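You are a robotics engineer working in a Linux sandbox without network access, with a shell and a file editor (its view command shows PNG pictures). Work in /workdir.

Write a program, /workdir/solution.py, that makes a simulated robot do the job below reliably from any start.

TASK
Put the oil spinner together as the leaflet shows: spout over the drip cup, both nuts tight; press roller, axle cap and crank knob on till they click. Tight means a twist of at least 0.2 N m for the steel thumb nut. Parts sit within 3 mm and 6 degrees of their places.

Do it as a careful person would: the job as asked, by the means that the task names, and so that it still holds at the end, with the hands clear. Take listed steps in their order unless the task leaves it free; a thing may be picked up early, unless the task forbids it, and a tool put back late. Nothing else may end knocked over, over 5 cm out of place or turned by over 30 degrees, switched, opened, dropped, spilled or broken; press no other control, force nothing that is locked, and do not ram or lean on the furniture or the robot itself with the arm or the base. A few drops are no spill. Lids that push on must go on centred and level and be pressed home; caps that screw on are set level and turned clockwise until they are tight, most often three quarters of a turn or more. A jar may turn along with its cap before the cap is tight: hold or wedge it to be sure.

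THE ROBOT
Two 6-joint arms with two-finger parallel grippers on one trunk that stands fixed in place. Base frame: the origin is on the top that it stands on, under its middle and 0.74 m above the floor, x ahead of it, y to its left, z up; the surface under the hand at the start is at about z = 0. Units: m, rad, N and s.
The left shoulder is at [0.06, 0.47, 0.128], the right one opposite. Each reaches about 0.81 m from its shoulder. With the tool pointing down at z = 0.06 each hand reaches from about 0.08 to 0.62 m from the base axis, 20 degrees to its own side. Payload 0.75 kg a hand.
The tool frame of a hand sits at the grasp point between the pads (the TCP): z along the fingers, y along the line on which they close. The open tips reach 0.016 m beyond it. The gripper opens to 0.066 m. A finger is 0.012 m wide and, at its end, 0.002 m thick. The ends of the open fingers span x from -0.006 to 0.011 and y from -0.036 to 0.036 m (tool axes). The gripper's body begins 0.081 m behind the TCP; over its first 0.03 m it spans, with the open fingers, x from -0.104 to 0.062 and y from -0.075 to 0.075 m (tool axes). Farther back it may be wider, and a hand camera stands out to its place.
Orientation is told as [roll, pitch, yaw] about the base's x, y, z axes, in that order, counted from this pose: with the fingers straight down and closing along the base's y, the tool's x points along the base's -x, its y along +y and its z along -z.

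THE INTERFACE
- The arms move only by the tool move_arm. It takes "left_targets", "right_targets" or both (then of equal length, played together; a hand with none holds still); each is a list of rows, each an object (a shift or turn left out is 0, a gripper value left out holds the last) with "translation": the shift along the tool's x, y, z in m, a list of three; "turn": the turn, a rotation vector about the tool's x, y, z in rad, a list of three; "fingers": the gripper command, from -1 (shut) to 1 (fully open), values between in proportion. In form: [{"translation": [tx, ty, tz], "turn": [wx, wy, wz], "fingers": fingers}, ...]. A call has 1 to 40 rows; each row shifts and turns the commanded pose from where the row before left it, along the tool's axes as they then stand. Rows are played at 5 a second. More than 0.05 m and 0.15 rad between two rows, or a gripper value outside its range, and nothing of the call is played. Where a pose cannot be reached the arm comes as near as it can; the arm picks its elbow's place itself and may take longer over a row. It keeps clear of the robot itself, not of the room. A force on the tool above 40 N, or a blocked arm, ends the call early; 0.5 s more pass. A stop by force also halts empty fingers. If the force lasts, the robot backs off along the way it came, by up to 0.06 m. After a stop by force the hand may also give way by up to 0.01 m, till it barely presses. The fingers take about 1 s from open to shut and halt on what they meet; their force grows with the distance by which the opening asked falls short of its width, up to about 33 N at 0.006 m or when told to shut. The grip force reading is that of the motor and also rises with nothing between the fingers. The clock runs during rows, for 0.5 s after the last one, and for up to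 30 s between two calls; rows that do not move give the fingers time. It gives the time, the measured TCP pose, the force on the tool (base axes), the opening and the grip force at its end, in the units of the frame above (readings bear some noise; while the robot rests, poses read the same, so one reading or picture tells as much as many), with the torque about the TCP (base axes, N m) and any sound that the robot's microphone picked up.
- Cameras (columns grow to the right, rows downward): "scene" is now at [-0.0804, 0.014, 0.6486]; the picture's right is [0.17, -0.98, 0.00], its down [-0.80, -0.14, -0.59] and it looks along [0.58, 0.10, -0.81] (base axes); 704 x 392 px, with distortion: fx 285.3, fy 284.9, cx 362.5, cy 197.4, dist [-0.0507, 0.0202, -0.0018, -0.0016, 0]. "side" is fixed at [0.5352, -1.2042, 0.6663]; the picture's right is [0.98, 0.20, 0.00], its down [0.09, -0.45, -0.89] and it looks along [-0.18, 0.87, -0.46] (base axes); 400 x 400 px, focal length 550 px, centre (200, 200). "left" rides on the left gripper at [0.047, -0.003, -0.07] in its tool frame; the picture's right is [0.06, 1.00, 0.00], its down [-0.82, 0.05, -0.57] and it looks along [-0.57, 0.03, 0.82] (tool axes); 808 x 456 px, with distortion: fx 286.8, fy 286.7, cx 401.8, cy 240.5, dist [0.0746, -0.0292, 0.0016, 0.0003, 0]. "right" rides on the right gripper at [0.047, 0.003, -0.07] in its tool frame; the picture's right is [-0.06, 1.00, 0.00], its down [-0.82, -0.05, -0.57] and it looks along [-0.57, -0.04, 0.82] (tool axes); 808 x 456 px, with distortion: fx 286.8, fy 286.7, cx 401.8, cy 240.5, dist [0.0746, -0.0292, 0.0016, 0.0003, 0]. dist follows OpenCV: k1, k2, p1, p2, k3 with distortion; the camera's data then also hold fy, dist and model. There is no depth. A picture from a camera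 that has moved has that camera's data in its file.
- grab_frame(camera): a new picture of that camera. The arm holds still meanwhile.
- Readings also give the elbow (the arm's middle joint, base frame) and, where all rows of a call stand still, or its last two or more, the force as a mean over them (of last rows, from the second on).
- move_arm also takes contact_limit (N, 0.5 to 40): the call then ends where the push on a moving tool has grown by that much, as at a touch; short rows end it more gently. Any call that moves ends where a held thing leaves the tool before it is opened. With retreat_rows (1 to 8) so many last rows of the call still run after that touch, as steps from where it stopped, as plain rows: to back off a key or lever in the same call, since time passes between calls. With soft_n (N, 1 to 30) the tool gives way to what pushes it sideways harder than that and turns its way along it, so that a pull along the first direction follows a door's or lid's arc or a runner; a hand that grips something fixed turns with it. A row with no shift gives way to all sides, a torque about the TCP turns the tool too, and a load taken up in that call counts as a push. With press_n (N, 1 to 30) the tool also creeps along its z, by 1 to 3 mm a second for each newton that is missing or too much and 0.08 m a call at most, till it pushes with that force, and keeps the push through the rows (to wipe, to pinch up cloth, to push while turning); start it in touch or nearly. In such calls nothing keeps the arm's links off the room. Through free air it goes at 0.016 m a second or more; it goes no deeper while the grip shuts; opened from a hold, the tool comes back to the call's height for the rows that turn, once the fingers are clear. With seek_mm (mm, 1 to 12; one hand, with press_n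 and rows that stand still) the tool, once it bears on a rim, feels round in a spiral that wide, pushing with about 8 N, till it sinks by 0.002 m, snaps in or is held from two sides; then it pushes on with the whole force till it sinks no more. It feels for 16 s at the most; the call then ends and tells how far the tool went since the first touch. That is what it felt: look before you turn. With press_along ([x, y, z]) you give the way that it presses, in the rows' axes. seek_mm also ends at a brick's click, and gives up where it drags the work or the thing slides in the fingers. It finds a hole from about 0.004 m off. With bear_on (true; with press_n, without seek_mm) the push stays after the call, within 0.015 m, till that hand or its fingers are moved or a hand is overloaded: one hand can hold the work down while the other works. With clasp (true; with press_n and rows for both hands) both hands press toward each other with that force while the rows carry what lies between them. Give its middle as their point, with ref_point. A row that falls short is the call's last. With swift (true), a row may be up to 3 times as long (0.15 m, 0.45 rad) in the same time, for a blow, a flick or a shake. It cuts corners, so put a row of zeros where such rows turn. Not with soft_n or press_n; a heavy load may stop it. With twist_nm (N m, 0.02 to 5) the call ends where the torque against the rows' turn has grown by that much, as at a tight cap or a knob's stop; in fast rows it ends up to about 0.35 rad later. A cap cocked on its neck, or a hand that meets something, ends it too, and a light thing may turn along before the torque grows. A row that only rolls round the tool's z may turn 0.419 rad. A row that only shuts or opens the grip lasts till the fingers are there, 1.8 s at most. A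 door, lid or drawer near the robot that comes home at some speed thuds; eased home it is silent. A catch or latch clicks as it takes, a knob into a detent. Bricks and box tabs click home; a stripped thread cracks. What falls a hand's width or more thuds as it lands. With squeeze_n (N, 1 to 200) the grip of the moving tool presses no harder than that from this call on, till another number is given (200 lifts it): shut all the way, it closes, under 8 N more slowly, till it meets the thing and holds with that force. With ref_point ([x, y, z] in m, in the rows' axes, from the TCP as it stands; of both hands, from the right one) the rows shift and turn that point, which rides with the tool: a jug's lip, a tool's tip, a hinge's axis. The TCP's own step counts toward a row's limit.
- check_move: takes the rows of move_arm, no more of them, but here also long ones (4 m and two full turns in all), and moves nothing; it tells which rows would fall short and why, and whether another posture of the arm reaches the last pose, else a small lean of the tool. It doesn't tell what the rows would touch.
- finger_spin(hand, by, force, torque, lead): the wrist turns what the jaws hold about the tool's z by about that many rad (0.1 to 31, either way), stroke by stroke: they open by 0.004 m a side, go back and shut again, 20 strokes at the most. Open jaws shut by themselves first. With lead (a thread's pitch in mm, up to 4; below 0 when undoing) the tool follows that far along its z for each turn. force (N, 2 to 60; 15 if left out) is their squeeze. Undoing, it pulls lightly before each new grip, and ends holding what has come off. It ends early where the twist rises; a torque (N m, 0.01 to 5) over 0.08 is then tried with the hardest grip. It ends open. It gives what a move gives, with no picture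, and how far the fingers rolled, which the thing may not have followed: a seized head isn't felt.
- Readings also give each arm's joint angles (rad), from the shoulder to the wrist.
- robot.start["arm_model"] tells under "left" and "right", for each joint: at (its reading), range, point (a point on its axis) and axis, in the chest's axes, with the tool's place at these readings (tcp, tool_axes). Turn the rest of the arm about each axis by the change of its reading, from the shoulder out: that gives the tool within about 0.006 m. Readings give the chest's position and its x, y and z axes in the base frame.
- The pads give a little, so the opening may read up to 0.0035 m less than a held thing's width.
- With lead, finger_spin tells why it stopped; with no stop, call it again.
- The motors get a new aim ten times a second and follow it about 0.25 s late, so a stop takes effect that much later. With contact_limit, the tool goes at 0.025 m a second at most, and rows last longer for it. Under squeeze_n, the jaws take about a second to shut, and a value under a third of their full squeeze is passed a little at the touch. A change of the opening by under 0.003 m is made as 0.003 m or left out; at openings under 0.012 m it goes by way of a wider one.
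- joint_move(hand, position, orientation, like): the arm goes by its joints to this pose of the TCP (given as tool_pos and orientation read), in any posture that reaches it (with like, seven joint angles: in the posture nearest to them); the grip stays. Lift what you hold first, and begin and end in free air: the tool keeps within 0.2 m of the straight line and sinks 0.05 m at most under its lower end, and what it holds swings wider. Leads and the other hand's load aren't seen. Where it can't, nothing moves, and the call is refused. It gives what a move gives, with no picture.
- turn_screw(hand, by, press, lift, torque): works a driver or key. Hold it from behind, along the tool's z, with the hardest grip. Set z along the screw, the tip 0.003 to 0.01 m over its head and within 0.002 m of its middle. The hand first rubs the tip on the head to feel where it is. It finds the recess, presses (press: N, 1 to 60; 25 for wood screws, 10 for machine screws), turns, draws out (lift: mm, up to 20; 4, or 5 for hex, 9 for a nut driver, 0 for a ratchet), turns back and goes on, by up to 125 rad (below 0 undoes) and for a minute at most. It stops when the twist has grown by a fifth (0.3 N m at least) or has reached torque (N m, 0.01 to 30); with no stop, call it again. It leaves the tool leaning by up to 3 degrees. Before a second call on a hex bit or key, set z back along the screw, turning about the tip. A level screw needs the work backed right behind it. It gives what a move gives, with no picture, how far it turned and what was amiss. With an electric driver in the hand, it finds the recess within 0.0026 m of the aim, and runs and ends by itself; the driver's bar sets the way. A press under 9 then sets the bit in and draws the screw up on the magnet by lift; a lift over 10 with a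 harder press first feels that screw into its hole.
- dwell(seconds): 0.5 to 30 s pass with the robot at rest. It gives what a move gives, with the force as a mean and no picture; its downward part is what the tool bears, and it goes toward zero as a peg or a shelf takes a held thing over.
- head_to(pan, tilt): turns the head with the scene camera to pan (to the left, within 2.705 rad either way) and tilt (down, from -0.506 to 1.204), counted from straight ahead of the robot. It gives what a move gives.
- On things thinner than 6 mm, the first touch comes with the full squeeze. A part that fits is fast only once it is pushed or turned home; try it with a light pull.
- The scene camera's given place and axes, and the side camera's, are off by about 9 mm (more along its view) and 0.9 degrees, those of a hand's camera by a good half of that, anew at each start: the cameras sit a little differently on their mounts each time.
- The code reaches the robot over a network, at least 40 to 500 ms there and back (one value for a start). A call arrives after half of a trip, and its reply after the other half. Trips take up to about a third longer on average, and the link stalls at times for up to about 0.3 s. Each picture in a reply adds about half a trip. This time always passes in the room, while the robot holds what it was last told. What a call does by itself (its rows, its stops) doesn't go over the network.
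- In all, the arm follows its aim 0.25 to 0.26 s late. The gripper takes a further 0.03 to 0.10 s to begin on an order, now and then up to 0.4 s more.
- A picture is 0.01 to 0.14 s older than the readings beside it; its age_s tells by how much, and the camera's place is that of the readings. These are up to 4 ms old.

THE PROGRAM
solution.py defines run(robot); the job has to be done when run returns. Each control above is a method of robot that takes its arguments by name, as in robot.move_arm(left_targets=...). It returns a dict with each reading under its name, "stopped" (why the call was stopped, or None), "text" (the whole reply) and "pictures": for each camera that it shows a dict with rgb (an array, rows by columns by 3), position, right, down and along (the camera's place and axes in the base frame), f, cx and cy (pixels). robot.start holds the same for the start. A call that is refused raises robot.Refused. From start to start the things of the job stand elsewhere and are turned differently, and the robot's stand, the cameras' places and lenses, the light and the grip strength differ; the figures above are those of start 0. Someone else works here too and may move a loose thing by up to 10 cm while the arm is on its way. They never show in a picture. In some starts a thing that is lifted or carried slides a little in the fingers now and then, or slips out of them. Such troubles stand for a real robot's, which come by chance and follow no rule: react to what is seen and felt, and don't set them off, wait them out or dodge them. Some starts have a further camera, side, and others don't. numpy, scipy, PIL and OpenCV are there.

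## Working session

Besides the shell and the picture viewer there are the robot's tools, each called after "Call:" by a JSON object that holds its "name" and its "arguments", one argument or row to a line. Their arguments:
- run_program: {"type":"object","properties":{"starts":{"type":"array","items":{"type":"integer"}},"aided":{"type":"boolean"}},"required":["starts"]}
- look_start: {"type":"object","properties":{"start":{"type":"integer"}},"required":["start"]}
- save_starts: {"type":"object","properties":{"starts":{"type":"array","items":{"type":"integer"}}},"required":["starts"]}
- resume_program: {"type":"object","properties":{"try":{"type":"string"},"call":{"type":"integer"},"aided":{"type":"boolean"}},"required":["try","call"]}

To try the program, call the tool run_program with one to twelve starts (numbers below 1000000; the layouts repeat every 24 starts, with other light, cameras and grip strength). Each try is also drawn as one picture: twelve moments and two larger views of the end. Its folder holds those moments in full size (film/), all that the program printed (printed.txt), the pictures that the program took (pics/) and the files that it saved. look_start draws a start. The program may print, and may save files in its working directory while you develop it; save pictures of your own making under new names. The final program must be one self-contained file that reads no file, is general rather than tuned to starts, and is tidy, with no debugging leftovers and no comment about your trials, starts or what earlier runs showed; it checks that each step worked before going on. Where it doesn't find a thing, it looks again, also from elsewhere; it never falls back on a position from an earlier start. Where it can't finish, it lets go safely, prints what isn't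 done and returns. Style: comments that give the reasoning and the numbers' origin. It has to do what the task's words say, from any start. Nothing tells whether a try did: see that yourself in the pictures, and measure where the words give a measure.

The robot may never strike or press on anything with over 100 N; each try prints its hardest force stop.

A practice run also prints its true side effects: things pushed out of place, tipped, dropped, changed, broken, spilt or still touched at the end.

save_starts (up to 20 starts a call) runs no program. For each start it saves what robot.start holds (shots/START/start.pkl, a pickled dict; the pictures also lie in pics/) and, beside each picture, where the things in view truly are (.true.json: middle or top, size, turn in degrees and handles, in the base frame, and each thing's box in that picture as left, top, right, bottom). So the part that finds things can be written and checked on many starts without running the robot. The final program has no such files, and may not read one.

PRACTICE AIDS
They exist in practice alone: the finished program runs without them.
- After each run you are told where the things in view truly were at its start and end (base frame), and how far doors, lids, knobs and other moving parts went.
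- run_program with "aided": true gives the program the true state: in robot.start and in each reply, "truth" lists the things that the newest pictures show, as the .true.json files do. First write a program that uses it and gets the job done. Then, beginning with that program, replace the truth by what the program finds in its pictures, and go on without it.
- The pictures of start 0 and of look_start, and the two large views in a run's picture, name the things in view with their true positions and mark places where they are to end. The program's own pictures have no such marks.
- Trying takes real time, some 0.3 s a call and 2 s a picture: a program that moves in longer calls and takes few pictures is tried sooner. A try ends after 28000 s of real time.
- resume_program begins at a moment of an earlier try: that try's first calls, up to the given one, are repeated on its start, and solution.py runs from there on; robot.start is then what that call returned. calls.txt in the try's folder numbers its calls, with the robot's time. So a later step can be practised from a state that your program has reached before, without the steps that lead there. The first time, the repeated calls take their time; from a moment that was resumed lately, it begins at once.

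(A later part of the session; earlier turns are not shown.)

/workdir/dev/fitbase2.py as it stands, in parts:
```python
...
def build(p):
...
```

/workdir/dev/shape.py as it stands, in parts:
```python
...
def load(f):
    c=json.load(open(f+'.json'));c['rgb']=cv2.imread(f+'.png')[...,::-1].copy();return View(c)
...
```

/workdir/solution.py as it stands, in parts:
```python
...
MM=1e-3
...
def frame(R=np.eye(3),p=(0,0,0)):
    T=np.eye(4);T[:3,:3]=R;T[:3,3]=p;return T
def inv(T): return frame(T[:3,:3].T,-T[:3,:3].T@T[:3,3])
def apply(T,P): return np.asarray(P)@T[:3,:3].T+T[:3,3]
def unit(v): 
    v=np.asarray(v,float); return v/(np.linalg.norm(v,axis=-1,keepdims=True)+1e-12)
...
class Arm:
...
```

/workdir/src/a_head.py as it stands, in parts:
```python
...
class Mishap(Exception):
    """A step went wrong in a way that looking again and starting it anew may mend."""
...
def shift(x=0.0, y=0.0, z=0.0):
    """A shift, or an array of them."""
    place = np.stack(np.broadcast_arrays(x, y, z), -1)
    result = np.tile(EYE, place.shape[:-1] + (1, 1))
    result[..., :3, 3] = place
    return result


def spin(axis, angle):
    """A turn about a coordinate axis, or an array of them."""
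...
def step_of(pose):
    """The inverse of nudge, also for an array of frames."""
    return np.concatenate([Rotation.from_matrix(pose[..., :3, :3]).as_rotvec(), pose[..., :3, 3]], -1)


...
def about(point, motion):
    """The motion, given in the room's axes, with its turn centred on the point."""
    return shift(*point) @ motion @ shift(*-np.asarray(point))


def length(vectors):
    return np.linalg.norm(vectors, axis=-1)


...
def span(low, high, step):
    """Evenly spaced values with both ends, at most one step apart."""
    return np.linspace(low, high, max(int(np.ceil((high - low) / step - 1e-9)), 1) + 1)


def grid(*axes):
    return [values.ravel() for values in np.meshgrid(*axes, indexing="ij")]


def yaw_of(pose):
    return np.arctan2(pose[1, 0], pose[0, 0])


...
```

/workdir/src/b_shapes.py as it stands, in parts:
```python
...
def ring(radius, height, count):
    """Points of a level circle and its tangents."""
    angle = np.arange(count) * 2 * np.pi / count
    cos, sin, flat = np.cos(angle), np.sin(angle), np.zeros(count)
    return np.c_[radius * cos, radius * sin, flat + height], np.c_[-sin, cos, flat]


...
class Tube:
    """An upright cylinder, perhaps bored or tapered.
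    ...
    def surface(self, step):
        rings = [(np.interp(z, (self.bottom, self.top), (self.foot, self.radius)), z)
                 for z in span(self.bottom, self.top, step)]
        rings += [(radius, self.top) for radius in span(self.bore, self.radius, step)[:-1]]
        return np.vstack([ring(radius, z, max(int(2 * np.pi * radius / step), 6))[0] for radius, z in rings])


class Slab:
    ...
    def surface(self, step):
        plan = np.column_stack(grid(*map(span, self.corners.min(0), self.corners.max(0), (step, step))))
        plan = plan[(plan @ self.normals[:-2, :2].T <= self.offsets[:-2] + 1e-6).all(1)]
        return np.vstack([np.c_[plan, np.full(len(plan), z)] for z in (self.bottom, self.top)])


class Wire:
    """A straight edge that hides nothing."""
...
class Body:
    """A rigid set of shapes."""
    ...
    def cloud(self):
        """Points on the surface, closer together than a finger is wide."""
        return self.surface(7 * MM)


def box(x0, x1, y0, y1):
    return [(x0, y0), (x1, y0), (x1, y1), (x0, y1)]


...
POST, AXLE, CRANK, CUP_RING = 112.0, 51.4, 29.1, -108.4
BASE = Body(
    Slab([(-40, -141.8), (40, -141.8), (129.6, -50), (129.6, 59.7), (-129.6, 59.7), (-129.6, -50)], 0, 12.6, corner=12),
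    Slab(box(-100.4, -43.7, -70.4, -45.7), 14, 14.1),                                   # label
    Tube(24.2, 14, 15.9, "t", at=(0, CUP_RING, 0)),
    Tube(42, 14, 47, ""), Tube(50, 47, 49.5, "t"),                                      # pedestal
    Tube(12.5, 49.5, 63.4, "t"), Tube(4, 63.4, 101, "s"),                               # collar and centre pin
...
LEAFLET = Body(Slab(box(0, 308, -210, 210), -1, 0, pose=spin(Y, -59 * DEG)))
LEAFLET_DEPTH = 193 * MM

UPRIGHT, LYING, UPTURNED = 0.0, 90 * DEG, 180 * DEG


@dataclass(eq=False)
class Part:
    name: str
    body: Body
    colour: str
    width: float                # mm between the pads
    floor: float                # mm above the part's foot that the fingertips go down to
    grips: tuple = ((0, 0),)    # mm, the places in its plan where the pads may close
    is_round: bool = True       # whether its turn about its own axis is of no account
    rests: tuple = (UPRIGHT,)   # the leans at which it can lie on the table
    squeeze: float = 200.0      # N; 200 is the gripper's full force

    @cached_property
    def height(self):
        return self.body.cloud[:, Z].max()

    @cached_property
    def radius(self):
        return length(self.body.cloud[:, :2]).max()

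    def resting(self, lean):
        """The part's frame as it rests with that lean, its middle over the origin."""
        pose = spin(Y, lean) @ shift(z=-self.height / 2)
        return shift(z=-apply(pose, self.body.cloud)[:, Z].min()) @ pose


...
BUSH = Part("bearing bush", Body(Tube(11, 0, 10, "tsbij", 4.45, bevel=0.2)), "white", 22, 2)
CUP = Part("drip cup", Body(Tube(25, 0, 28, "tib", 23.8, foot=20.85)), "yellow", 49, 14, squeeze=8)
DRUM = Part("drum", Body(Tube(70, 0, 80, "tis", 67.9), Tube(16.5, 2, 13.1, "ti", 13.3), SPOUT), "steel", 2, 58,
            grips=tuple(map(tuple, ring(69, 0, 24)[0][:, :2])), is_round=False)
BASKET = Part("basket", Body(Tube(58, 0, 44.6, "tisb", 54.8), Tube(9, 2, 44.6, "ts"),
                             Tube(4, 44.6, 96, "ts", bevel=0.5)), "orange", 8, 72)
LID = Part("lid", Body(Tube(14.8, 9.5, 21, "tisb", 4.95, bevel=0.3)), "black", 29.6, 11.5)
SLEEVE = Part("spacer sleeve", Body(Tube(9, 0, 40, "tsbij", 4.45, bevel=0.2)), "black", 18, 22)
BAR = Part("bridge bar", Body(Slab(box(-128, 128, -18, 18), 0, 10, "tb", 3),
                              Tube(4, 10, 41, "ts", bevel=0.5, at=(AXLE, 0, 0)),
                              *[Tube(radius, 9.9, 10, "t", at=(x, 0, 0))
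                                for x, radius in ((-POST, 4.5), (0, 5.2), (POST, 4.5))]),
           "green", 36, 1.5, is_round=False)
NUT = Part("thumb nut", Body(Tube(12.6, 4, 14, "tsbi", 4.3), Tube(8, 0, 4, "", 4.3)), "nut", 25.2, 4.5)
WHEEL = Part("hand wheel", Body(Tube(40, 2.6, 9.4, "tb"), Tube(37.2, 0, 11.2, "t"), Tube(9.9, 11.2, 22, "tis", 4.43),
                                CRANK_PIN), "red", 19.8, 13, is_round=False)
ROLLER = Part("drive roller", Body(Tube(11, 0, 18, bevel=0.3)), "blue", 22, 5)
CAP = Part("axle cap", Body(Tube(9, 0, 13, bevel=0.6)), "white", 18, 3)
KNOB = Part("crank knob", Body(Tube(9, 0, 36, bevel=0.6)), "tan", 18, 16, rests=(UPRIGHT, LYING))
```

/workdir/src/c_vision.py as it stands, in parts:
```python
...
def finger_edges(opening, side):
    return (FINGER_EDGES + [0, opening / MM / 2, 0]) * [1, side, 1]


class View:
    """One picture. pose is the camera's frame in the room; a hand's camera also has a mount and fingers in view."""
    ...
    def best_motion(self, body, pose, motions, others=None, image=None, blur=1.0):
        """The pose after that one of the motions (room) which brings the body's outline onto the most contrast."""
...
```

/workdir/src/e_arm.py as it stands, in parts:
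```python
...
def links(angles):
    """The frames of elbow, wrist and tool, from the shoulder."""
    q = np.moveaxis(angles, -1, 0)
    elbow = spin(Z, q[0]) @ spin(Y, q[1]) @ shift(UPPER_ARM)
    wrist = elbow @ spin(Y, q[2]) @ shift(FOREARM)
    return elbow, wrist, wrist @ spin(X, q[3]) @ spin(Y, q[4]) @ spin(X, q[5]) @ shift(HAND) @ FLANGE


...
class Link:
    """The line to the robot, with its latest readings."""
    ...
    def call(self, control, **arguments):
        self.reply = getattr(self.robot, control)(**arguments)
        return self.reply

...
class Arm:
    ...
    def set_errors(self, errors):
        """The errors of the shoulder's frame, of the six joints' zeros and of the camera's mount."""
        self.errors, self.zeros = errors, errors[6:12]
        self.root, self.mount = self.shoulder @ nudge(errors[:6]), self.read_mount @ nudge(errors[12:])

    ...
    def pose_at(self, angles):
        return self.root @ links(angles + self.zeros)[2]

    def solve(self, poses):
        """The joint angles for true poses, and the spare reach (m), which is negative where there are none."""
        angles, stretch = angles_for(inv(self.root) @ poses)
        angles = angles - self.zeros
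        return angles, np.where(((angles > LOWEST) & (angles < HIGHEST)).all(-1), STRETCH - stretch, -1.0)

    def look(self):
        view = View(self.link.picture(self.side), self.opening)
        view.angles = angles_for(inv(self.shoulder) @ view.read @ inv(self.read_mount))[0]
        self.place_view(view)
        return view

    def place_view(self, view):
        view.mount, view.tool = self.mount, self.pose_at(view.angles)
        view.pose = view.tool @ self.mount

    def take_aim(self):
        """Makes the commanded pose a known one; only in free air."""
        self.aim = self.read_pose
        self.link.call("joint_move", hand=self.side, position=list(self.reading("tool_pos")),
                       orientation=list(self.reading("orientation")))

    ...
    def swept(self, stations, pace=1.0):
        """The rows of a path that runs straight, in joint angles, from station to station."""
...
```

```bash
cd /workdir/src && python - <<'E'
s=open('b_shapes.py').read()
s=s.replace('''    grips: tuple = ((0, 0),)    # mm, the places in its plan where the pads may close
''','''    grips: tuple = AT_AXIS      # where in its plan the pads may close (mm), and the hand's heading there
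''')
s=s.replace('''UPRIGHT, LYING, UPTURNED = 0.0, 90 * DEG, 180 * DEG
''','''UPRIGHT, LYING, UPTURNED = 0.0, 90 * DEG, 180 * DEG
HEADINGS = np.arange(0, 360, 15) * DEG
AT_AXIS = tuple((0, 0, heading) for heading in HEADINGS)
AT_DRUM_WALL = tuple((69 * np.cos(a), 69 * np.sin(a), a + side * 90 * DEG) for a in HEADINGS for side in (-1, 1))
ACROSS_BAR = tuple((x, 0, heading) for x in (0, 20, -20) for heading in (0, 180 * DEG))
''')
s=s.replace("grips=tuple(map(tuple, ring(69, 0, 24)[0][:, :2])), is_round=False)","grips=AT_DRUM_WALL, is_round=False)")
s=s.replace('"green", 36, 1.5, is_round=False)','"green", 36, 1.5, grips=ACROSS_BAR, is_round=False)')
s=s.replace('''    squeeze: float = 200.0      # N; 200 is the gripper's full force
''','''    squeeze: float = 200.0      # N; 200 is the gripper's full force
    pad: float = 4.0            # mm along the tool's x at which it is held; the pads' middle unless it has to spin
''')
s=s.replace('"nut", 25.2, 4.5)','"nut", 25.2, 4.5, pad=0)')
open('b_shapes.py','w').write(s)
E
cat > f_plan.py <<'E'
# ---------------------------------------------------------------- room to move

class Hull:
    """A convex piece of the hand or its load, in the tool's frame."""

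    def __init__(self, corners):
        self.corners = corners
        self.planes = np.unique(ConvexHull(corners).equations.round(6), axis=0).astype(np.float32)

    @classmethod
    def tapered(cls, *sections):
        """From cross-sections (z, x from, x to, y from, y to), in mm."""
        return cls(np.array([(x, y, z) for z, *sides in sections for x, y in box(*sides)]) * MM)

    @classmethod
    def round_load(cls, part, grip):
        """An upright prism round a part, which sits at grip in the tool's frame."""
        plan = part.body.cloud[:, :2]
        plan = np.unique(plan[(plan @ ring(1, 0, 16)[0][:, :2].T).argmax(0)], axis=0)
        return cls(apply(grip, np.vstack([np.c_[plan, np.full(len(plan), z)] for z in (0, part.height)])))

    def distance(self, points):
        return (points @ self.planes[:, :3].T + self.planes[:, 3]).max(-1)


# From the gripper's given sizes and its pictures. A finger's y counts outwards from its pad.
FINGERTIP = Hull.tapered((15.5, -2, 11.5, 0, 2.5), (-32, -22, 22, 0, 24))
FINGER_ROOT = Hull.tapered((-32, -22, 22, 0, 24), (-48, -28, 40, 0, 42), (-81, -38, 55, 0, 42))
GRIPPER = [Hull.tapered((-81, -45, 62, -75, 75), (-125, -45, 62, -75, 75)),       # rail
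           Hull.tapered((-81, -104, -30, -30, 30), (-150, -104, -30, -30, 30)),   # the bracket beside it
           Hull.tapered((-125, -45, 45, -45, 45), (-240, -45, 45, -45, 45))]      # wrist
FOREARM_RADIUS = 40 * MM
FAR_ENOUGH = 30 * MM    # gaps are not told apart beyond this
SLIM = 4 * MM           # the fingertips' place is known that much better than the rest of the hand's

# The robot's own standing parts, measured in the pictures: the mast, which leans back, and the arms' feet.
ROBOT = Body(Tube(52, 0, 85), Tube(32, 60, 400, turn=spin(Y, -20 * DEG), at=(20, 0, 0)),
             *[Tube(radius, 0, top, at=(60, y, 0)) for y in (-470, 470) for radius, top in ((105, 12), (68, 170))])


def hand_gap(poses, opening, points, load=None):
    """The least distance from the hand, and its load, to any of the points, for each tool pose."""
    hulls = [FINGERTIP, FINGER_ROOT, *GRIPPER] + ([load] if load else [])
    corners = np.vstack([hull.corners for hull in hulls] + [(0, -0.075, 0)])
    low, high = corners.min(0) - FAR_ENOUGH, corners.max(0) + FAR_ENOUGH
    gaps = np.full(len(poses), FAR_ENOUGH)
    for first in range(0, len(poses), 32):
        some = poses[first:first + 32]
        bounds = apply(some, corners).reshape(-1, 3)
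        near = points[((points > bounds.min(0) - FAR_ENOUGH) & (points < bounds.max(0) + FAR_ENOUGH)).all(1)]
        local = apply(inv(some), near).astype(np.float32)
        inside = ((local > low) & (local < high)).all(-1)
        local = local[inside]
        mirrored = np.c_[local[:, X], abs(local[:, Y]) - np.float32(opening / 2), local[:, Z]]
        distances = np.full(inside.shape, FAR_ENOUGH)
        distances[inside] = np.min([FINGERTIP.distance(mirrored) + SLIM, FINGER_ROOT.distance(mirrored)]
                                   + [hull.distance(local) for hull in hulls[2:]], axis=0)
        gaps[first:first + 32] = distances.min(1, initial=FAR_ENOUGH)
    return gaps


def hand_corners(opening, load=None):
    """The corners of the fingertips, and those of all the rest."""
    tips, roots = (np.vstack([(hull.corners + [0, opening / 2, 0]) * [1, side, 1] for side in (-1, 1)])
                   for hull in (FINGERTIP, FINGER_ROOT))
    return tips, np.vstack([roots] + [hull.corners for hull in GRIPPER + ([load] if load else [])])


class Room:
    """What the hands have to keep clear of: points on things, the table and the wall behind the leaflet."""

    def __init__(self, clouds, wall):
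        self.points, self.wall = np.vstack(clouds), wall
        self.tall = self.points[self.points[:, Z] > 0.08]

    @cached_property
    def plan(self):
        return cKDTree(self.points[self.points[:, Z] < 0.15, :2])

    def gap(self, arm, angles, opening, load=None):
        """The distance to things and the wall, and the height of the lowest corner, for each set of angles."""
        elbow, wrist, tool = (arm.root @ pose for pose in links(angles + arm.zeros))
        tips, rest = (apply(tool, corners) for corners in hand_corners(opening, load))
        gaps = np.minimum(hand_gap(tool, opening, self.points, load),
                          self.wall - np.maximum(tips[..., X].max(1), rest[..., X].max(1)))
        forearm = np.linspace(elbow[:, :3, 3], wrist[:, :3, 3], 8)[2:]
        gaps = np.minimum(gaps, self.tall_tree.query(forearm, distance_upper_bound=0.08)[0].min(0) - FOREARM_RADIUS)
        return gaps, np.minimum(tips[..., Z].min(1) + SLIM, rest[..., Z].min(1))

    @cached_property
    def tall_tree(self):
        return cKDTree(self.tall)

    def way(self, arm, goal, opening, load=None):
        """Stations (joint angles) of a short, free way to the goal, or None."""
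        ends = np.array([arm.angles, goal])
        end_places = arm.pose_at(ends)[:, :3, 3]

        def leeway(angles):
            gaps, heights = self.gap(arm, angles, opening, load)
            return np.minimum(gaps, heights / 3)    # well above the table, where a small part may lie unseen

        def detours(end):
            pose = arm.pose_at(end)
            inward = unit((arm.root[:3, 3] - pose[:3, 3]) * [1, 1, 0])
            rise, pull = grid([0, 0.03, 0.06, 0.1, 0.15, 0.2], [0, 0.04, 0.09, 0.16])
            angles, spare = arm.solve(shift(pull * inward[X], pull * inward[Y], rise) @ pose)
            return [end] + list(angles[1:][spare[1:] > 0])

        def travel(start, end):
            return length((end - start) * [0.4, 0.4, 0.3, 0.15, 0.15, 0.08])

        def free(start, end):
            key = start.tobytes() + end.tobytes()
            if key not in known:
                angles = np.linspace(start, end, int(travel(start, end) / 0.012) + 2)
                # The arm trails its path by up to 10 mm; near the ends it goes slowly and may pass closer.
                from_ends = length(arm.pose_at(angles)[:, None, :3, 3] - end_places)
                known[key] = (leeway(angles) >= np.minimum((at_ends - 2 * MM + 0.1 * from_ends).min(1), 18 * MM)).all()
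            return known[key]

        known, at_ends = {}, leeway(ends)
        ways = [(ends[0], up, down, ends[1]) for up in detours(ends[0]) for down in detours(ends[1])]
        for stations in sorted(ways, key=lambda way: sum(map(travel, way, way[1:]))):
            if free(*stations[:2]) and free(*stations[2:]) and free(*stations[1:3]):
                return [stations[0]] + [b for a, b in zip(stations, stations[1:]) if travel(a, b) > 0]
        return None


# ---------------------------------------------------------------- grips and routes

TILTS = np.array([-40, -30, -20, -10, 0, 8, 15, 22, 30, 37, 45, 55]) * DEG   # positive lowers the camera's side
SIDE_TILTS = np.r_[70:181:15, 195:311:15] * DEG
PLAY = 7 * MM       # between each open pad and the part
REGRIP = 10.0       # the price of setting a part down and taking it again; the other prices count against it


def open_for(part):
    return min(part.width * MM + 2 * PLAY, FULL_OPENING)


def pad_of(part):
    """The point of the tool that comes to lie between the pads on the part: 4 mm up from the fingertips."""
    return np.array([part.pad, 0, 11.5]) * MM


def lift_for(part):
    """From the grip up to where the fingertips are well above the part."""
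    return max(part.height - part.floor * MM + 35 * MM, 55 * MM)


def grasps_of(part):
    """Tool frames in the part's frame, grips by tilts, and which of them the part's own shape allows."""
    tilts = TILTS if part.rests == (UPRIGHT,) else np.r_[TILTS, SIDE_TILTS]
    hands = spin(Y, -tilts) @ DOWNWARD @ shift(*-pad_of(part))
    tips = apply(hands, FINGERTIP.corners[FINGERTIP.corners[:, Z] > 0])[..., Z]
    heights = np.select([np.cos(tilts) > 0.5, np.cos(tilts) < -0.5],
                        [part.floor * MM - tips.min(1), part.height - part.floor * MM - tips.max(1)], part.height / 2)
    x, y, heading = np.array(part.grips).T
    grasps = (shift(x * MM, y * MM) @ spin(Z, heading))[:, None] @ shift(z=heights) @ hands
    allowed = hand_gap(grasps.reshape(-1, 4, 4), open_for(part), part.body.cloud) > SLIM + 0.5 * MM
    return grasps, allowed.reshape(grasps.shape[:2])


@dataclass
class Move:
    arm: Arm
    grasp: np.ndarray    # the tool in the part's frame as it is taken
    target: np.ndarray   # where the part is brought
    final: bool


class Router:
    """Finds the cheapest chain of grips that takes a part from where it lies to its goal.

    Each stop has a price for each arm and grasp: for lean, stretch and nearness to other things. A move costs
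    the prices at both its ends. Nearness is slow to work out, so it is added only for stops that get chosen.
    """

    def __init__(self, arms, room, part):
        self.arms, self.room, self.part = arms, room, part
        self.grasps, self.allowed = grasps_of(part)

    def reach_prices(self, arm, poses, lift, lean_price=1.0):
        tools = poses[:, None, None] @ self.grasps
        prices = np.full(tools.shape[:3], np.inf)
        usable = self.allowed & (abs(tools[..., Z, Y]) < 0.12) & (tools[..., Z, Z] < -0.5)
        tools = tools[usable]
        tilt = np.arctan2(-tools[:, Z, X], -tools[:, Z, Z]) / DEG
        (angles, spare), spare_above = arm.solve(tools), arm.solve(shift(z=lift) @ tools)[1]
        spare = np.minimum(spare, spare_above)
        tips, rest = (apply(tools, corners)[..., Z].min(1) for corners in hand_corners(open_for(self.part)))
        price = (lean_price * (0.02 * abs(tilt) + 0.04 * np.maximum(-tilt, 0)) + 0.5 * angles[:, 3] ** 2
                 + 0.15 * angles[:, 5] ** 2 + 60 * np.maximum(25 * MM - spare, 0))
        prices[usable] = np.where((spare > 0) & (tips > 0.5 * MM) & (rest > 6 * MM), price, np.inf)
        return prices

    def nearness_prices(self, arm, pose, lift, prices):
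        """Prices raised by how near the open hand comes to other things on its way down."""
        usable = np.isfinite(prices)
        gaps = np.full(usable.sum(), FAR_ENOUGH)
        for rise in span(0, lift, 35 * MM):
            left = gaps > 6 * MM
            if left.any():
                angles = arm.solve(shift(z=rise) @ pose @ self.grasps[usable][left])[0]
                gaps[left] = np.minimum(gaps[left], self.room.gap(arm, angles, open_for(self.part))[0])
        prices = prices.copy()
        prices[usable] += np.where(gaps > 6 * MM, 4 * np.maximum((22 * MM - gaps) / (16 * MM), 0) ** 2, np.inf)
        return prices

    def spots(self):
        """Free places on the table for the part, each with its price, the roomiest ones first."""
        part, found = self.part, []
        x, y = grid(span(0.09, 0.45, 0.03), span(-0.39, 0.39, 0.03))
        for lean in part.rests[:2]:
            plan = apply(part.resting(lean), part.body.cloud)[:, :2]
            plan = plan[ConvexHull(plan).vertices]
            plan = np.vstack([np.linspace(a, b, 1 + int(length(b - a) / 0.02), endpoint=False)
                              for a, b in zip(plan, np.roll(plan, 1, 0))] + [(0, 0)])
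            for yaw in [0] if part.is_round and lean == UPRIGHT else HEADINGS[::2]:
                stands = shift(x, y) @ spin(Z, yaw)
                room = self.room.plan.query(apply(stands, np.c_[plan, np.zeros(len(plan))])[..., :2])[0].min(1)
                price = 30 * np.maximum(0.07 - room, 0)
                chosen = []
                for k in np.argsort(price + 0.1 * abs(y)):
                    apart = 0.04 if part.is_round and lean == UPRIGHT else 0.08
                    if room[k] > 18 * MM and all(np.hypot(x[k] - x[j], y[k] - y[j]) > apart for j in chosen):
                        chosen.append(k)
                found += [(stands[k] @ part.resting(lean), price[k]) for k in chosen]
        return found

    def first_move(self, pose, goal, goal_lift, lean_price=1.5, direct=True):
        """The first move of the cheapest chain, or None. Without direct the chain has a stop on the table."""
        stops, lifts = [pose, goal], [lift_for(self.part), goal_lift]
        prices = np.array([[self.reach_prices(arm, stop[None], lift, lean)[0] for arm in self.arms]
                           for stop, lift, lean in zip(stops, lifts, (1.0, lean_price))])
        checked = np.zeros((2, len(self.arms)), bool)
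        chain, total = self.cheapest(stops, lifts, prices, checked, 1) if direct else (None, np.inf)
        if total > REGRIP + 2:
            spots = self.spots()
            if spots:
                poses, extra = np.array([spot for spot, _ in spots]), np.array([price for _, price in spots])
                more = np.stack([self.reach_prices(arm, poses, lifts[0]) for arm in self.arms], 1)
                prices = np.concatenate([prices, more + extra[:, None, None, None]])
                checked = np.vstack([checked, np.zeros((len(spots), len(self.arms)), bool)])
                other, other_total = self.cheapest(stops + list(poses), lifts + [lifts[0]] * len(spots), prices, checked, 3)
                if other_total < total:
                    chain, stops = other, stops + list(poses)
        if chain is None:
            return None
        arm, kind, stop = chain[0]
        grip, tilt = ((prices[0, arm, :, kind].argmin(), kind) if self.part.is_round
                      else np.unravel_index(kind, self.allowed.shape))
        return Move(self.arms[arm], self.grasps[grip, tilt], stops[stop], stop == 1)

    def cheapest(self, stops, lifts, prices, checked, most):
        """The cheapest chain of one move (most is 1) or of two up to most: [(arm, kind of grasp, stop)], price."""
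        while True:
            # A round part may be put down at another heading, so only the tilt has to match at both ends.
            by_kind = prices.min(2) if self.part.is_round else prices.reshape(prices.shape[:2] + (-1,))
            by_kind = (by_kind + 0.5 * ~checked[..., None]).reshape(len(stops), -1)
            reached, history, best = np.r_[0, np.full(len(stops) - 1, np.inf)], [], (np.inf, 0)
            for count in range(1, most + 1):
                taken = reached[:, None] + by_kind
                put = taken.min(0) + by_kind
                history.append((taken.argmin(0), put.argmin(1)))
                reached = put.min(1)
                if (count > 1 or most == 1) and reached[1] < best[0]:
                    best = (reached[1], count)
                reached[:2] = np.inf
                reached += REGRIP
            if best[1] == 0:
                return None, np.inf
            chain, stop, unchecked = [], 1, set()
            for source, way in history[best[1] - 1::-1]:
                arm, kind = divmod(way[stop], by_kind.shape[1] // len(self.arms))
                chain.insert(0, (arm, kind, stop))
                unchecked |= {(end, arm) for end in (stop, source[way[stop]]) if not checked[end, arm]}
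                stop = source[way[stop]]
            if not unchecked:
                return chain, best[0]
            for stop, arm in unchecked:
                prices[stop, arm] = self.nearness_prices(self.arms[arm], stops[stop], lifts[stop], prices[stop, arm])
                checked[stop, arm] = True

    def best_heading(self, arm, pose, grip, lift):
        """The pose, turned about its own axis as suits the arm that holds the part at grip (tool frame)."""
        self.grasps, self.allowed = (spin(Z, HEADINGS) @ inv(grip))[:, None], np.ones((len(HEADINGS), 1), bool)
        prices = self.nearness_prices(arm, pose, lift, self.reach_prices(arm, pose[None], lift)[0])[:, 0]
        return pose @ spin(Z, HEADINGS[prices.argmin()]) if np.isfinite(prices.min()) else None


E
cd .. && cat > build.py <<'E'
import glob,sys
# build.py [devfile ...]: concatenates src/[a-y]_*.py (+ dev files) into solution.py
parts=[open(f).read() for f in sorted(glob.glob('/workdir/src/[a-y]_*.py'))]+[open(f).read() for f in sys.argv[1:]]
open('/workdir/solution.py','w').write(''.join(parts).rstrip('\n')+'\n')
E
python build.py && cat > dev/plantest.py <<'E'
import sys,time,pickle,json,glob
sys.path.insert(0,'/workdir')
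from solution import *
NAMES={'drip cup':CUP,'bearing bush':BUSH,'spinner drum':DRUM,'spinner basket':BASKET,'spinner lid':LID,'spacer sleeve':SLEEVE,'bridge bar':BAR,'hand wheel':WHEEL,'steel thumb nut':NUT,'drive roller':ROLLER,'axle cap':CAP,'crank knob':KNOB}
def truths(s):
    seen={}
    for f in sorted(glob.glob(f'/workdir/shots/{s}/pics/*.true.json')):
        d=json.load(open(f));ts=d if isinstance(d,list) else d.get('things',d)
        for t in ts: seen[(t['name'],tuple(t['centre']))]=t
    return list(seen.values())
def layout(ts):
    things=[]
    for t in ts:
        P=shift(*t['centre'][:2])@spin(Z,t['yaw']*DEG)
        if t['name']=='spinner base': base=P@shift(y=0.041)
        elif 'leaflet' in t['name']: leaf=P@spin(Z,90*DEG)@shift(-0.0965)
        else:
            p=NAMES[t['name']]
            if p is DRUM: P=P@shift(y=0.013)
            things.append([p,P@p.resting(LYING if p is KNOB else UPRIGHT)])
    return base,leaf,things
class R:
    def __init__(s,k): s.start=pickle.load(open(f'/workdir/shots/{k}/start.pkl','rb'))
SEQ=[(BUSH,0,0,63.4,121),(CUP,0,CUP_RING,13,75),(DRUM,0,0,49.5,118),(BASKET,0,0,73.4,145),(LID,0,0,122.5,188),(SLEEVE,POST,0,107.2,188),(SLEEVE,-POST,0,107.2,188),(BAR,0,0,147.2,188),(NUT,POST,0,157.2,188),(NUT,-POST,0,157.2,188),(WHEEL,AXLE,0,157.2,205),(ROLLER,0,0,158,190),(CAP,AXLE,0,180,206),(KNOB,AXLE+CRANK,0,169,200)]
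if __name__=='__main__':
  for s in map(int,sys.argv[1:]):
    link=Link(R(s));arms=[Arm(link,h) for h in('left','right')];base,leaf,things=layout(truths(s));fitted=[];out=[];t0=time.time()
    for part,x,y,z,clear in SEQ:
        goal=base@shift(x*MM,y*MM,z*MM)
        th=min([t for t in things if t[0] is part],key=lambda t:length(t[1][:2,3]-goal[:2,3]));things=[t for t in things if t is not th]
        room=Room([ROBOT.surface(0.012),apply(leaf,LEAFLET.surface(0.015)),apply(base,BASE.cloud)]+[apply(T,p.body.cloud) for p,T in things+fitted],apply(leaf,[LEAFLET_DEPTH,0,0])[0])
        pose=th[1];txt=part.name.split()[-1]+':'
        for k in range(4):
            m=Router(arms,room,part).first_move(pose,goal,(clear-z)*MM,15 if part is NUT else 1.5)
            if m is None: txt+=' NONE';break
            a=pose@m.grasp;b=m.target@m.grasp;tl=lambda T:np.arctan2(-T[2,0],-T[2,2])/DEG
            txt+=f" {m.arm.side[0]}{tl(a):.0f}"+('' if m.final else f"({m.target[0,3]:.2f},{m.target[1,3]:.2f})")
            pose=m.target
            if m.final: break
        out.append(txt);fitted.append([part,goal])
    print(s,f'{time.time()-t0:.0f}s',' | '.join(out),flush=True)
E
python dev/plantest.py 0 1 2 3 4 5 6 7 8 9 10 11
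```

```text
0 4s bush: r22 | cup: r0 | drum: l15 | basket: l15 | lid: l15 | sleeve: r8 | sleeve: l8 | bar: r22 | nut: r30 | nut: l22 | wheel: r22 | roller: r30 | cap: r22 | knob: l-35
1 5s bush: r0 | cup: r0 | drum: l0 | basket: l15 | lid: l8 | sleeve: r0 | sleeve: r37 | bar: r8 | nut: r0 | nut: l8 | wheel: r0 | roller: l37 | cap: r0 | knob: l-35
2 6s bush: r22 | cup: r8 | drum: l0 | basket: l15 | lid: l15 | sleeve: r8 | sleeve: r55 | bar: r30 | nut: r0 | nut: r0(0.15,0.00) l0 | wheel: r22 | roller: r30 | cap: r22 | knob: l40(0.23,-0.13) r-35
3 4s bush: r0 | cup: r0 | drum: l37 | basket: r15 | lid: l30 | sleeve: r0 | sleeve: r37 | bar: r15 | nut: r0 | nut: l0 | wheel: r0 | roller: r30 | cap: r0 | knob: l-35
4 9s bush: r15 | cup: r0 | drum: l0 | basket: l0 | lid: l0 | sleeve: r0 | sleeve: r45 | bar: r15 | nut: r0 | nut: r0(0.12,-0.09) l0 | wheel: r8 | roller: r22 | cap: r8 | knob: NONE
5 4s bush: r15 | cup: r0 | drum: l0 | basket: l0 | lid: l0 | sleeve: r30 | sleeve: r22 | bar: r0(0.15,-0.18) l30 | nut: r22 | nut: r22 | wheel: r22 | roller: l15 | cap: r30 | knob: l-35
6 9s bush: r15 | cup: r0 | drum: l0 | basket: l22 | lid: l15 | sleeve: NONE | sleeve: l0 | bar: r30 | nut: r0 | nut: r0(0.15,0.00) l0 | wheel: r30 | roller: r30 | cap: r22 | knob: l25(0.20,-0.13) r-35
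7 6s bush: l0 | cup: r22 | drum: l0 | basket: l0 | lid: l0 | sleeve: r37 | sleeve: r0 | bar: r8 | nut: l30 | nut: r0 | wheel: r30 | roller: r15 | cap: l22 | knob: l-35
8 5s bush: r22 | cup: r0 | drum: l0 | basket: l15 | lid: l15 | sleeve: r8 | sleeve: l8 | bar: r30 | nut: r0 | nut: r0(0.15,0.00) l0 | wheel: r22 | roller: r30 | cap: r22 | knob: l-35
9 10s bush: l8 | cup: l0 | drum: l15 | basket: l22 | lid: l15 | sleeve: r30 | sleeve: l22 | bar: r0(0.15,0.03) l15 | nut: r22 | nut: r0(0.18,0.03) l0 | wheel: r37 | roller: r0(0.18,0.03) l22 | cap: l37 | knob: l-0(0.25,-0.05) r-35
10 6s bush: r30 | cup: r0 | drum: l0 | basket: l22 | lid: l15 | sleeve: r45 | sleeve: r15 | bar: r0(0.09,-0.15) l22 | nut: r37 | nut: r8 | wheel: r30 | roller: l37 | cap: l30 | knob: l-35
11 6s bush: r30 | cup: r0 | drum: l0 | basket: l8 | lid: l0 | sleeve: r30 | sleeve: r55 | bar: r22 | nut: r0 | nut: l15 | wheel: r15 | roller: r22 | cap: r15 | knob: NONE
```

```bash
cd /workdir/src && cat > g_bench.py <<'E'
# ---------------------------------------------------------------- the bench

# How far off the arms may be, from the robot's description: the shoulder's frame, the joints' zeros, the camera.
ERROR_SPREAD = np.repeat([0.3 * DEG, 4 * MM, 2.5 * DEG, 2.5 * DEG, 0.6 * DEG, 5 * MM], 3)
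SIGHT = unit(np.array([-0.36, 0, 0.93]))    # tool frame: the middle of what the open fingers leave in view
CALIBRATION_VIEWS = 8


@dataclass(eq=False)
class Thing:
    part: Part
    pose: np.ndarray        # in the room while it is loose, in the base's frame once it is fitted
    merit: float = 1.0      # how well the pictures bear it out
    oriented: bool = True   # false while the drum's spout or a lying part's hole has not been seen


def whitener(weight, turn, place):
    """Scales a pose's error to unit size, given a fit's weight and what no picture can better."""
    floor = np.diag(np.repeat([turn, place], 3) ** 2)
    return np.linalg.cholesky(np.linalg.inv(np.linalg.inv(weight + np.eye(6)) + floor)).T


class Bench:
    """The robot at its table, and what is known of the things on it."""

    def __init__(self, robot):
        self.link = Link(robot)
        self.arms = [Arm(self.link, side) for side in ("left", "right")]
        self.base = self.leaflet = None
        self.loose, self.fitted = [], []
        self.scene_error = EYE
        self.robot_cloud = ROBOT.surface(12 * MM)

    def things(self, without=None):
        """Bodies and poses (room) of all that is on the table."""
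        return ([(BASE, self.base)] + [(t.part.body, self.base @ t.pose) for t in self.fitted if t is not without]
                + [(t.part.body, t.pose) for t in self.loose if t is not without])

    def room(self, without=None, more=()):
        clouds = [apply(pose, body.cloud) for body, pose in self.things(without) + list(more)]
        return Room(clouds + [self.robot_cloud, apply(self.leaflet, LEAFLET.surface(15 * MM))],
                    apply(self.leaflet, (LEAFLET_DEPTH, 0, 0))[X])

    # ------------------------------------------------------------ getting about

    def home(self, arm):
        """Joint angles at which the arm is out of the other's way and hides nothing from the head."""
        return arm.solve(arm.root @ shift(0.2, 0, 0.19) @ DOWNWARD)[0]

    def travel(self, arm, goal, opening=None):
        """Takes the hand, and what it holds, to the joint angles by a free way; the other arm makes room first."""
        for other in self.arms:
            if other is not arm and abs(other.angles - self.home(other)).max() > 10 * DEG:
                self.follow_way(other, self.home(other))
        self.follow_way(arm, goal, opening)

    def follow_way(self, arm, goal, opening=None):
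        load = arm.held and Hull.round_load(arm.held.part, arm.held.pose)
        stations = self.room().way(arm, goal, max(arm.opening, opening or 0), load)
        if stations is None:
            raise Mishap(f"no free way for the {arm.side} hand")
        if len(stations) > 1:
            arm.drive(arm.swept(stations, 0.7 if load else 1.0), opening=opening)

    def viewpoints(self, arm, point, distances, height=0.0):
        """Free joint angles from which the hand's camera has the point in the clear, and the camera's places."""
        bearing = np.arctan2(*(point - arm.root[:3, 3])[1::-1])
        heading, tilt, roll, distance = grid(bearing + span(-120, 120, 20) * DEG, span(-30, 45, 15) * DEG,
                                             span(-30, 30, 15) * DEG, distances)
        hands = spin(Z, heading) @ spin(Y, -tilt) @ spin(X, roll) @ DOWNWARD
        eyes = point - distance[:, None] * (hands[:, :3, :3] @ SIGHT)
        hands[:, :3, 3] = eyes - hands[:, :3, :3] @ arm.mount[:3, 3]
        angles, spare = arm.solve(hands)
        usable = (spare > 10 * MM) & (abs(angles[:, 3]) < 1.0) & (hands[:, Z, 3] > height)
        gaps, heights = self.room().gap(arm, angles[usable], FULL_OPENING)
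        usable[usable] = (gaps > FAR_ENOUGH - MM) & (heights > 50 * MM)
        return angles[usable], eyes[usable]

    # ------------------------------------------------------------ the arms' errors

    def sight_fingers(self, arm):
        """Where the fingers are, seen from the hand's camera; this tells how the camera sits on the hand."""
        view = arm.look()
        view.pose, view.mount = arm.mount, None
        fingers = Body(*[Wire(*edge) for side in (-1, 1) for edge in finger_edges(view.opening, side)])
        roll, x, y, z = grid(span(-2, 2, 1) * DEG, *[span(-9, 9, 1.5) * MM] * 3)
        found = fit([view], fingers, view.best_motion(fingers, EYE, shift(x, y, z) @ spin(Z, roll), blur=1.5),
                    (2, 2, 2, 10, 10, 10), reach=9, pivot=EYE)
        return [(inv(view.pose) @ found.pose, whitener(found.weight, 0.05 * DEG, 0.15 * MM))] * int(found.support > 0.6)

    def sight_base(self, view, doubt):
        """The base as the view shows it, when the camera may point wrong by doubt (degrees)."""
        green = view.tones[..., 2] - 1.5 * view.tones[..., 1]
        pitch, yaw, roll = grid(*[span(-doubt, doubt, 0.8) * DEG] * 2, span(-doubt / 2, doubt / 2, 2) * DEG)
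        motions = view.pose @ spin(X, pitch) @ spin(Y, yaw) @ spin(Z, roll) @ inv(view.pose)
        return fit([view], BASE, view.best_motion(BASE, self.base, motions, image=green, blur=2), (5, 5, 5, 30, 30, 30), reach=12)

    def calibrate(self):
        """Measures both arms' errors and the base's place by looking at the base from many postures."""
        fingers, sights, views = {arm: [] for arm in self.arms}, {arm: [] for arm in self.arms}, []
        for arm in self.arms:
            for opening in (25 * MM, FULL_OPENING):
                arm.grip(opening)
                fingers[arm] += self.sight_fingers(arm)
                self.solve_errors(fingers, sights)
        for arm in self.arms:
            # High enough to clear the posts (168 mm) even with the errors still unknown.
            angles, _ = self.viewpoints(arm, apply(self.base, (0, -0.03, 0.04)), (0.27, 0.36), height=0.22)
            chosen = [angles[length(angles - angles.mean(0)).argmin()]]
            while len(chosen) < CALIBRATION_VIEWS + 4:    # unlike postures, and some to spare
                chosen.append(angles[length((angles[:, None] - chosen) * [2, 2, 1.5, 1, 1, 0.5]).min(1).argmax()])
            spare = chosen[CALIBRATION_VIEWS:]
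            for goal in chosen[:1] + sorted(chosen[1:CALIBRATION_VIEWS], key=lambda goal: goal[5]) + spare:
                if len(sights[arm]) < CALIBRATION_VIEWS:
                    self.travel(arm, goal)
                    view = arm.look()
                    found = self.sight_base(view, (12, 7, 4)[min(len(sights[arm]), 2)])
                    note("sight", arm.side, found.support, found.count, step_of(inv(self.base) @ found.pose) / np.repeat([DEG, MM], 3))
                    if found.support > 0.5 and found.count > 100:
                        sights[arm].append((view.angles, inv(view.pose) @ found.pose, whitener(found.weight, 0.07 * DEG, 0.4 * MM)))
                        self.solve_errors(fingers, sights)
                    views.append((arm, view))
            if len(sights[arm]) < CALIBRATION_VIEWS - 3:
                raise Mishap(f"the {arm.side} hand's camera does not make out the base")
        for arm, view in views:
            arm.place_view(view)
        return [view for _, view in views]

    def solve_errors(self, fingers, sights):
        """The arms' errors and the base's place on the table that explain all sights best."""
        def misfit(values):
            base = shift(*values[:2]) @ spin(Z, values[2])
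            result = [(values[:3] - start[:3]) / [0.1, 0.1, 0.3]]
            for arm, errors in zip(self.arms, values[3:].reshape(2, -1)):
                arm.set_errors(errors)
                result += [errors / ERROR_SPREAD] + [scale @ step_of(arm.mount @ seen) for seen, scale in fingers[arm]]
                if sights[arm]:
                    angles, seen, scale = map(np.array, zip(*sights[arm]))
                    stray = step_of(about(-base[:3, 3], arm.pose_at(angles) @ arm.mount @ seen @ inv(base)))
                    result.append((scale @ stray[..., None]).ravel())
            return np.concatenate(result)

        start = np.r_[self.base[:2, 3], yaw_of(self.base), self.arms[0].errors, self.arms[1].errors]
        values = least_squares(misfit, start, loss="soft_l1", f_scale=2, x_scale=0.01, max_nfev=30).x
        note("solve", np.sqrt(np.mean(misfit(values) ** 2)))
        misfit(values)
        self.base = shift(*values[:2]) @ spin(Z, values[2])

    def look_at(self, arm, point, distances=(0.3,)):
        """A view of the point from as nearly above as the arm can manage, or None."""
        angles, eyes = self.viewpoints(arm, point, distances)
        if not len(angles):
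            return None
        price = -2 * unit(eyes - point)[:, Z] + 0.15 * length(angles - arm.angles) + 0.2 * length(angles[:, 3::2])
        self.travel(arm, angles[price.argmin()], FULL_OPENING)
        return arm.look()


E
cd .. && cat > dev/z_note.py <<'E'
import pickle,time,traceback
np.set_printoptions(precision=2,suppress=True,linewidth=200)
def note(*a): print(*[f'{x:.2f}' if isinstance(x,(float,np.floating)) else x for x in a],flush=True)
NAMES={'drip cup':CUP,'bearing bush':BUSH,'spinner drum':DRUM,'spinner basket':BASKET,'spinner lid':LID,'spacer sleeve':SLEEVE,'bridge bar':BAR,'hand wheel':WHEEL,'steel thumb nut':NUT,'drive roller':ROLLER,'axle cap':CAP,'crank knob':KNOB}
def layout(ts):
    things=[];base=leaf=None
    for t in ts:
        P=shift(*t['centre'][:2])@spin(Z,t['yaw']*DEG)
        if t['name']=='spinner base': base=P@shift(y=0.041)
        elif 'leaflet' in t['name']: leaf=P@spin(Z,90*DEG)@shift(-0.0965)
        elif t['name'] in NAMES:
            p=NAMES[t['name']]
            if p is DRUM: P=P@shift(y=0.013)
            things.append(Thing(p,P@p.resting(LYING if p is KNOB else UPRIGHT)))
    return base,leaf,things
E
cat > dev/z_sweep.py <<'E'
def run(robot):
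    b=Bench(robot);pics=[];seen={}
    grab=robot.grab_frame
    def picture(camera):
        r=grab(camera=camera);pics.append((camera,r['pictures'][camera]))
        for t in r.get('truth',[]): seen[(t['name'],tuple(np.round(t['centre'],2)))]=t
        return pics[-1][1]
    b.link.picture=picture
    for arm in b.arms:
        arm.take_aim();note('aim',b.link.reply['text'][:200],step_of(inv(arm.aim)@arm.read_pose)/np.repeat([DEG,MM],3))
    for arm in b.arms:
        arm.drive(arm.swept([arm.angles,b.home(arm)]));note('home',(b.home(arm)-arm.angles)/DEG)
    b.link.call('head_to',pan=0.0,tilt=0.95)
    scene=View(b.link.picture('scene'))
    base,b.leaflet,_=layout(list(seen.values()))
    b.base=shift(0.015,-0.012)@base@spin(Z,0.03)
    drive=Arm.drive
    def logged(s,path,**k):
        r=drive(s,path,**k);note('  drive',s.side[0],len(np.atleast_2d(path)),(np.atleast_2d(path)[-1]-s.angles)/DEG,'bias',s.bias/DEG,r['text'][:100] if 'short' in r['text'] else '');return r
    Arm.drive=logged
    t0=time.time();views=b.calibrate();note('time',time.time()-t0,b.link.reply['time_s'])
    note('base err',step_of(inv(base)@b.base)/np.repeat([DEG,MM],3))
    for arm in b.arms: note(arm.side,arm.errors/np.repeat([DEG,MM,DEG,DEG,DEG,MM],3))
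    for arm,sg in zip(b.arms[::-1],(-1,1)):
        for x,y in ((0.5,0.05),(0.52,0.33),(0.32,0.3),(0.1,0.2)):
            v=b.look_at(arm,np.array([x,sg*y,0.]))
            if v: views.append(v)
    out=[dict(pic=pics[0][1],pose=None,mount=None,opening=None)]+[dict(pic=p,pose=v.pose,mount=v.mount,opening=v.opening) for (c,p),v in zip(pics[5:],views)]
    pickle.dump(dict(views=out,base=b.base,truth=list(seen.values()),errors=[a.errors for a in b.arms]),open('sweep.pkl','wb'))
E
python build.py dev/z_note.py dev/z_sweep.py; python -c "import solution"
```

```text
(no output)
```

Call:
{"name": "run_program", "arguments": {
  "starts": [0],
  "aided": true
}}

```text
start 0: the program crashed; ended at 17 s after 14 calls; force stops 0; side effects: none; picture: runs/009_start0/film.png
truly, at the start (base frame, m): spinner base middle [0.325, 0.033, 0.084], turned -88.0 degrees; drip cup middle [0.214, -0.328, 0.014], turned -37.0 degrees; bearing bush middle [0.085, -0.231, 0.005], turned 82.0 degrees; spinner drum middle [0.56, 0.294, 0.04], turned 95.0 degrees; spinner basket middle [0.282, 0.298, 0.048], turned -85.0 degrees; spinner lid middle [0.269, 0.484, 0.011], turned 159.0 degrees; spacer sleeve middle [0.13, -0.085, 0.02], turned -131.0 degrees; spacer sleeve middle [0.336, -0.258, 0.02], turned 61.0 degrees; bridge bar middle [0.279, -0.173, 0.021], turned -169.0 degrees; hand wheel middle [0.496, -0.377, 0.013], turned 146.0 degrees; steel thumb nut middle [0.109, -0.173, 0.007], turned -112.0 degrees; steel thumb nut middle [0.472, -0.028, 0.007], turned -40.0 degrees; drive roller middle [0.445, -0.221, 0.009], turned -32.0 degrees; axle cap middle [0.507, -0.239, 0.007], turned 174.0 degrees; crank knob middle [0.407, 0.225, 0.009], turned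 86.0 degrees; oil spinner leaflet middle [0.634, -0.01, 0.133], turned -90.0 degrees
truly, at the end (base frame, m): spinner base middle [0.325, 0.033, 0.084], turned -88.0 degrees; drip cup middle [0.214, -0.328, 0.014], turned -37.0 degrees; bearing bush middle [0.085, -0.231, 0.005], turned 82.0 degrees; spinner drum middle [0.56, 0.294, 0.04], turned 95.0 degrees; spinner basket middle [0.282, 0.298, 0.048], turned -85.0 degrees; spinner lid middle [0.269, 0.484, 0.011], turned 159.0 degrees; spacer sleeve middle [0.13, -0.085, 0.02], turned -131.0 degrees; spacer sleeve middle [0.336, -0.258, 0.02], turned 61.0 degrees; bridge bar middle [0.279, -0.173, 0.021], turned -169.0 degrees; hand wheel middle [0.496, -0.377, 0.013], turned 146.0 degrees; steel thumb nut middle [0.109, -0.173, 0.007], turned -112.0 degrees; steel thumb nut middle [0.472, -0.028, 0.007], turned -40.0 degrees; drive roller middle [0.445, -0.221, 0.009], turned -32.0 degrees; axle cap middle [0.507, -0.239, 0.007], turned 174.0 degrees; crank knob middle [0.407, 0.225, 0.009], turned 86.0 degrees
aim time_s: 0.9
left_tool_pos: [0.2819, 0.0676, 0.2644]
left_orientation: [0.016, 0.009, 0.0]
left_contact_force: [-0.6, 1.4, 2.2]
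left_wrist_torque: [-0.04, -0.05, -0.03]
left_grip_width: 0.0659
left_fin [-0.23  0.11  0.    0.09 -0.32  1.8 ]
aim time_s: 1.7
left_tool_pos: [0.282, 0.0676, 0.2639]
left_orientation: [0.018, 0.01, 0.0]
left_contact_force: [-0.2, 3.9, 0.2]
left_wrist_torque: [-0.14, -0.1, 0.01]
left_grip_width: 0.0659
left_finger_ [ 0.11  0.11 -0.   -0.1   0.2   0.4 ]
home [-0.43  0.12  0.1   0.12 -0.1  -0.39]
home [-0.34 -0.2   0.28 -0.19 -0.48 -0.52]
solve 0.22
solve 0.27
solve 0.33
solve 0.34
Traceback (most recent call last):
  File "solution.py", line 1184, in run
    t0=time.time();views=b.calibrate();note('time',time.time()-t0,b.link.reply['time_s'])
                         ~~~~~~~~~~~^^
  File "solution.py", line 1098, in calibrate
    angles, _ = self.viewpoints(arm, apply(self.base, (0, -0.03, 0.04)), (0.27, 0.36), height=0.22)
                ~~~~~~~~~~~~~~~^^^^^^^^^^^^^^^^^^^^^^^^^^^^^^^^^^^^^^^^^^^^^^^^^^^^^^^^^^^^^^^^^^^^
  File "solution.py", line 1065, in viewpoints
    gaps, heights = self.room().gap(arm, angles[usable], FULL_OPENING)
                    ~~~~~~~~~^^
  File "solution.py", line 1031, in room
    return Room(clouds + [self.robot_cloud, apply(self.leaflet, LEAFLET.surface(15 * MM))],
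                                            ~~~~~^^^^^^^^^^^^^^^^^^^^^^^^^^^^^^^^^^^^^^^^
  File "solution.py", line 77, in apply
    moved = np.atleast_2d(points) @ np.swapaxes(pose[..., :3, :3], -1, -2) + pose[..., None, :3, 3]
                                                ~~~~^^^^^^^^^^^^^
TypeError: 'NoneType' object is not subscriptable
```

```bash
cd /workdir && sed -i "s/^    grab=robot.grab_frame/    grab=robot.grab_frame\n    for t in robot.start['truth']: seen[(t['name'],tuple(np.round(t['centre'],2)))]=t/" dev/z_sweep.py && sed -i "s/arm.take_aim();note.*/arm.take_aim()/" dev/z_sweep.py && python build.py dev/z_note.py dev/z_sweep.py; wc -l src/*
```

```text
  110 src/a_head.py
  222 src/b_shapes.py
  147 src/c_vision.py
  219 src/e_arm.py
  292 src/f_plan.py
  158 src/g_bench.py
 1148 total
```

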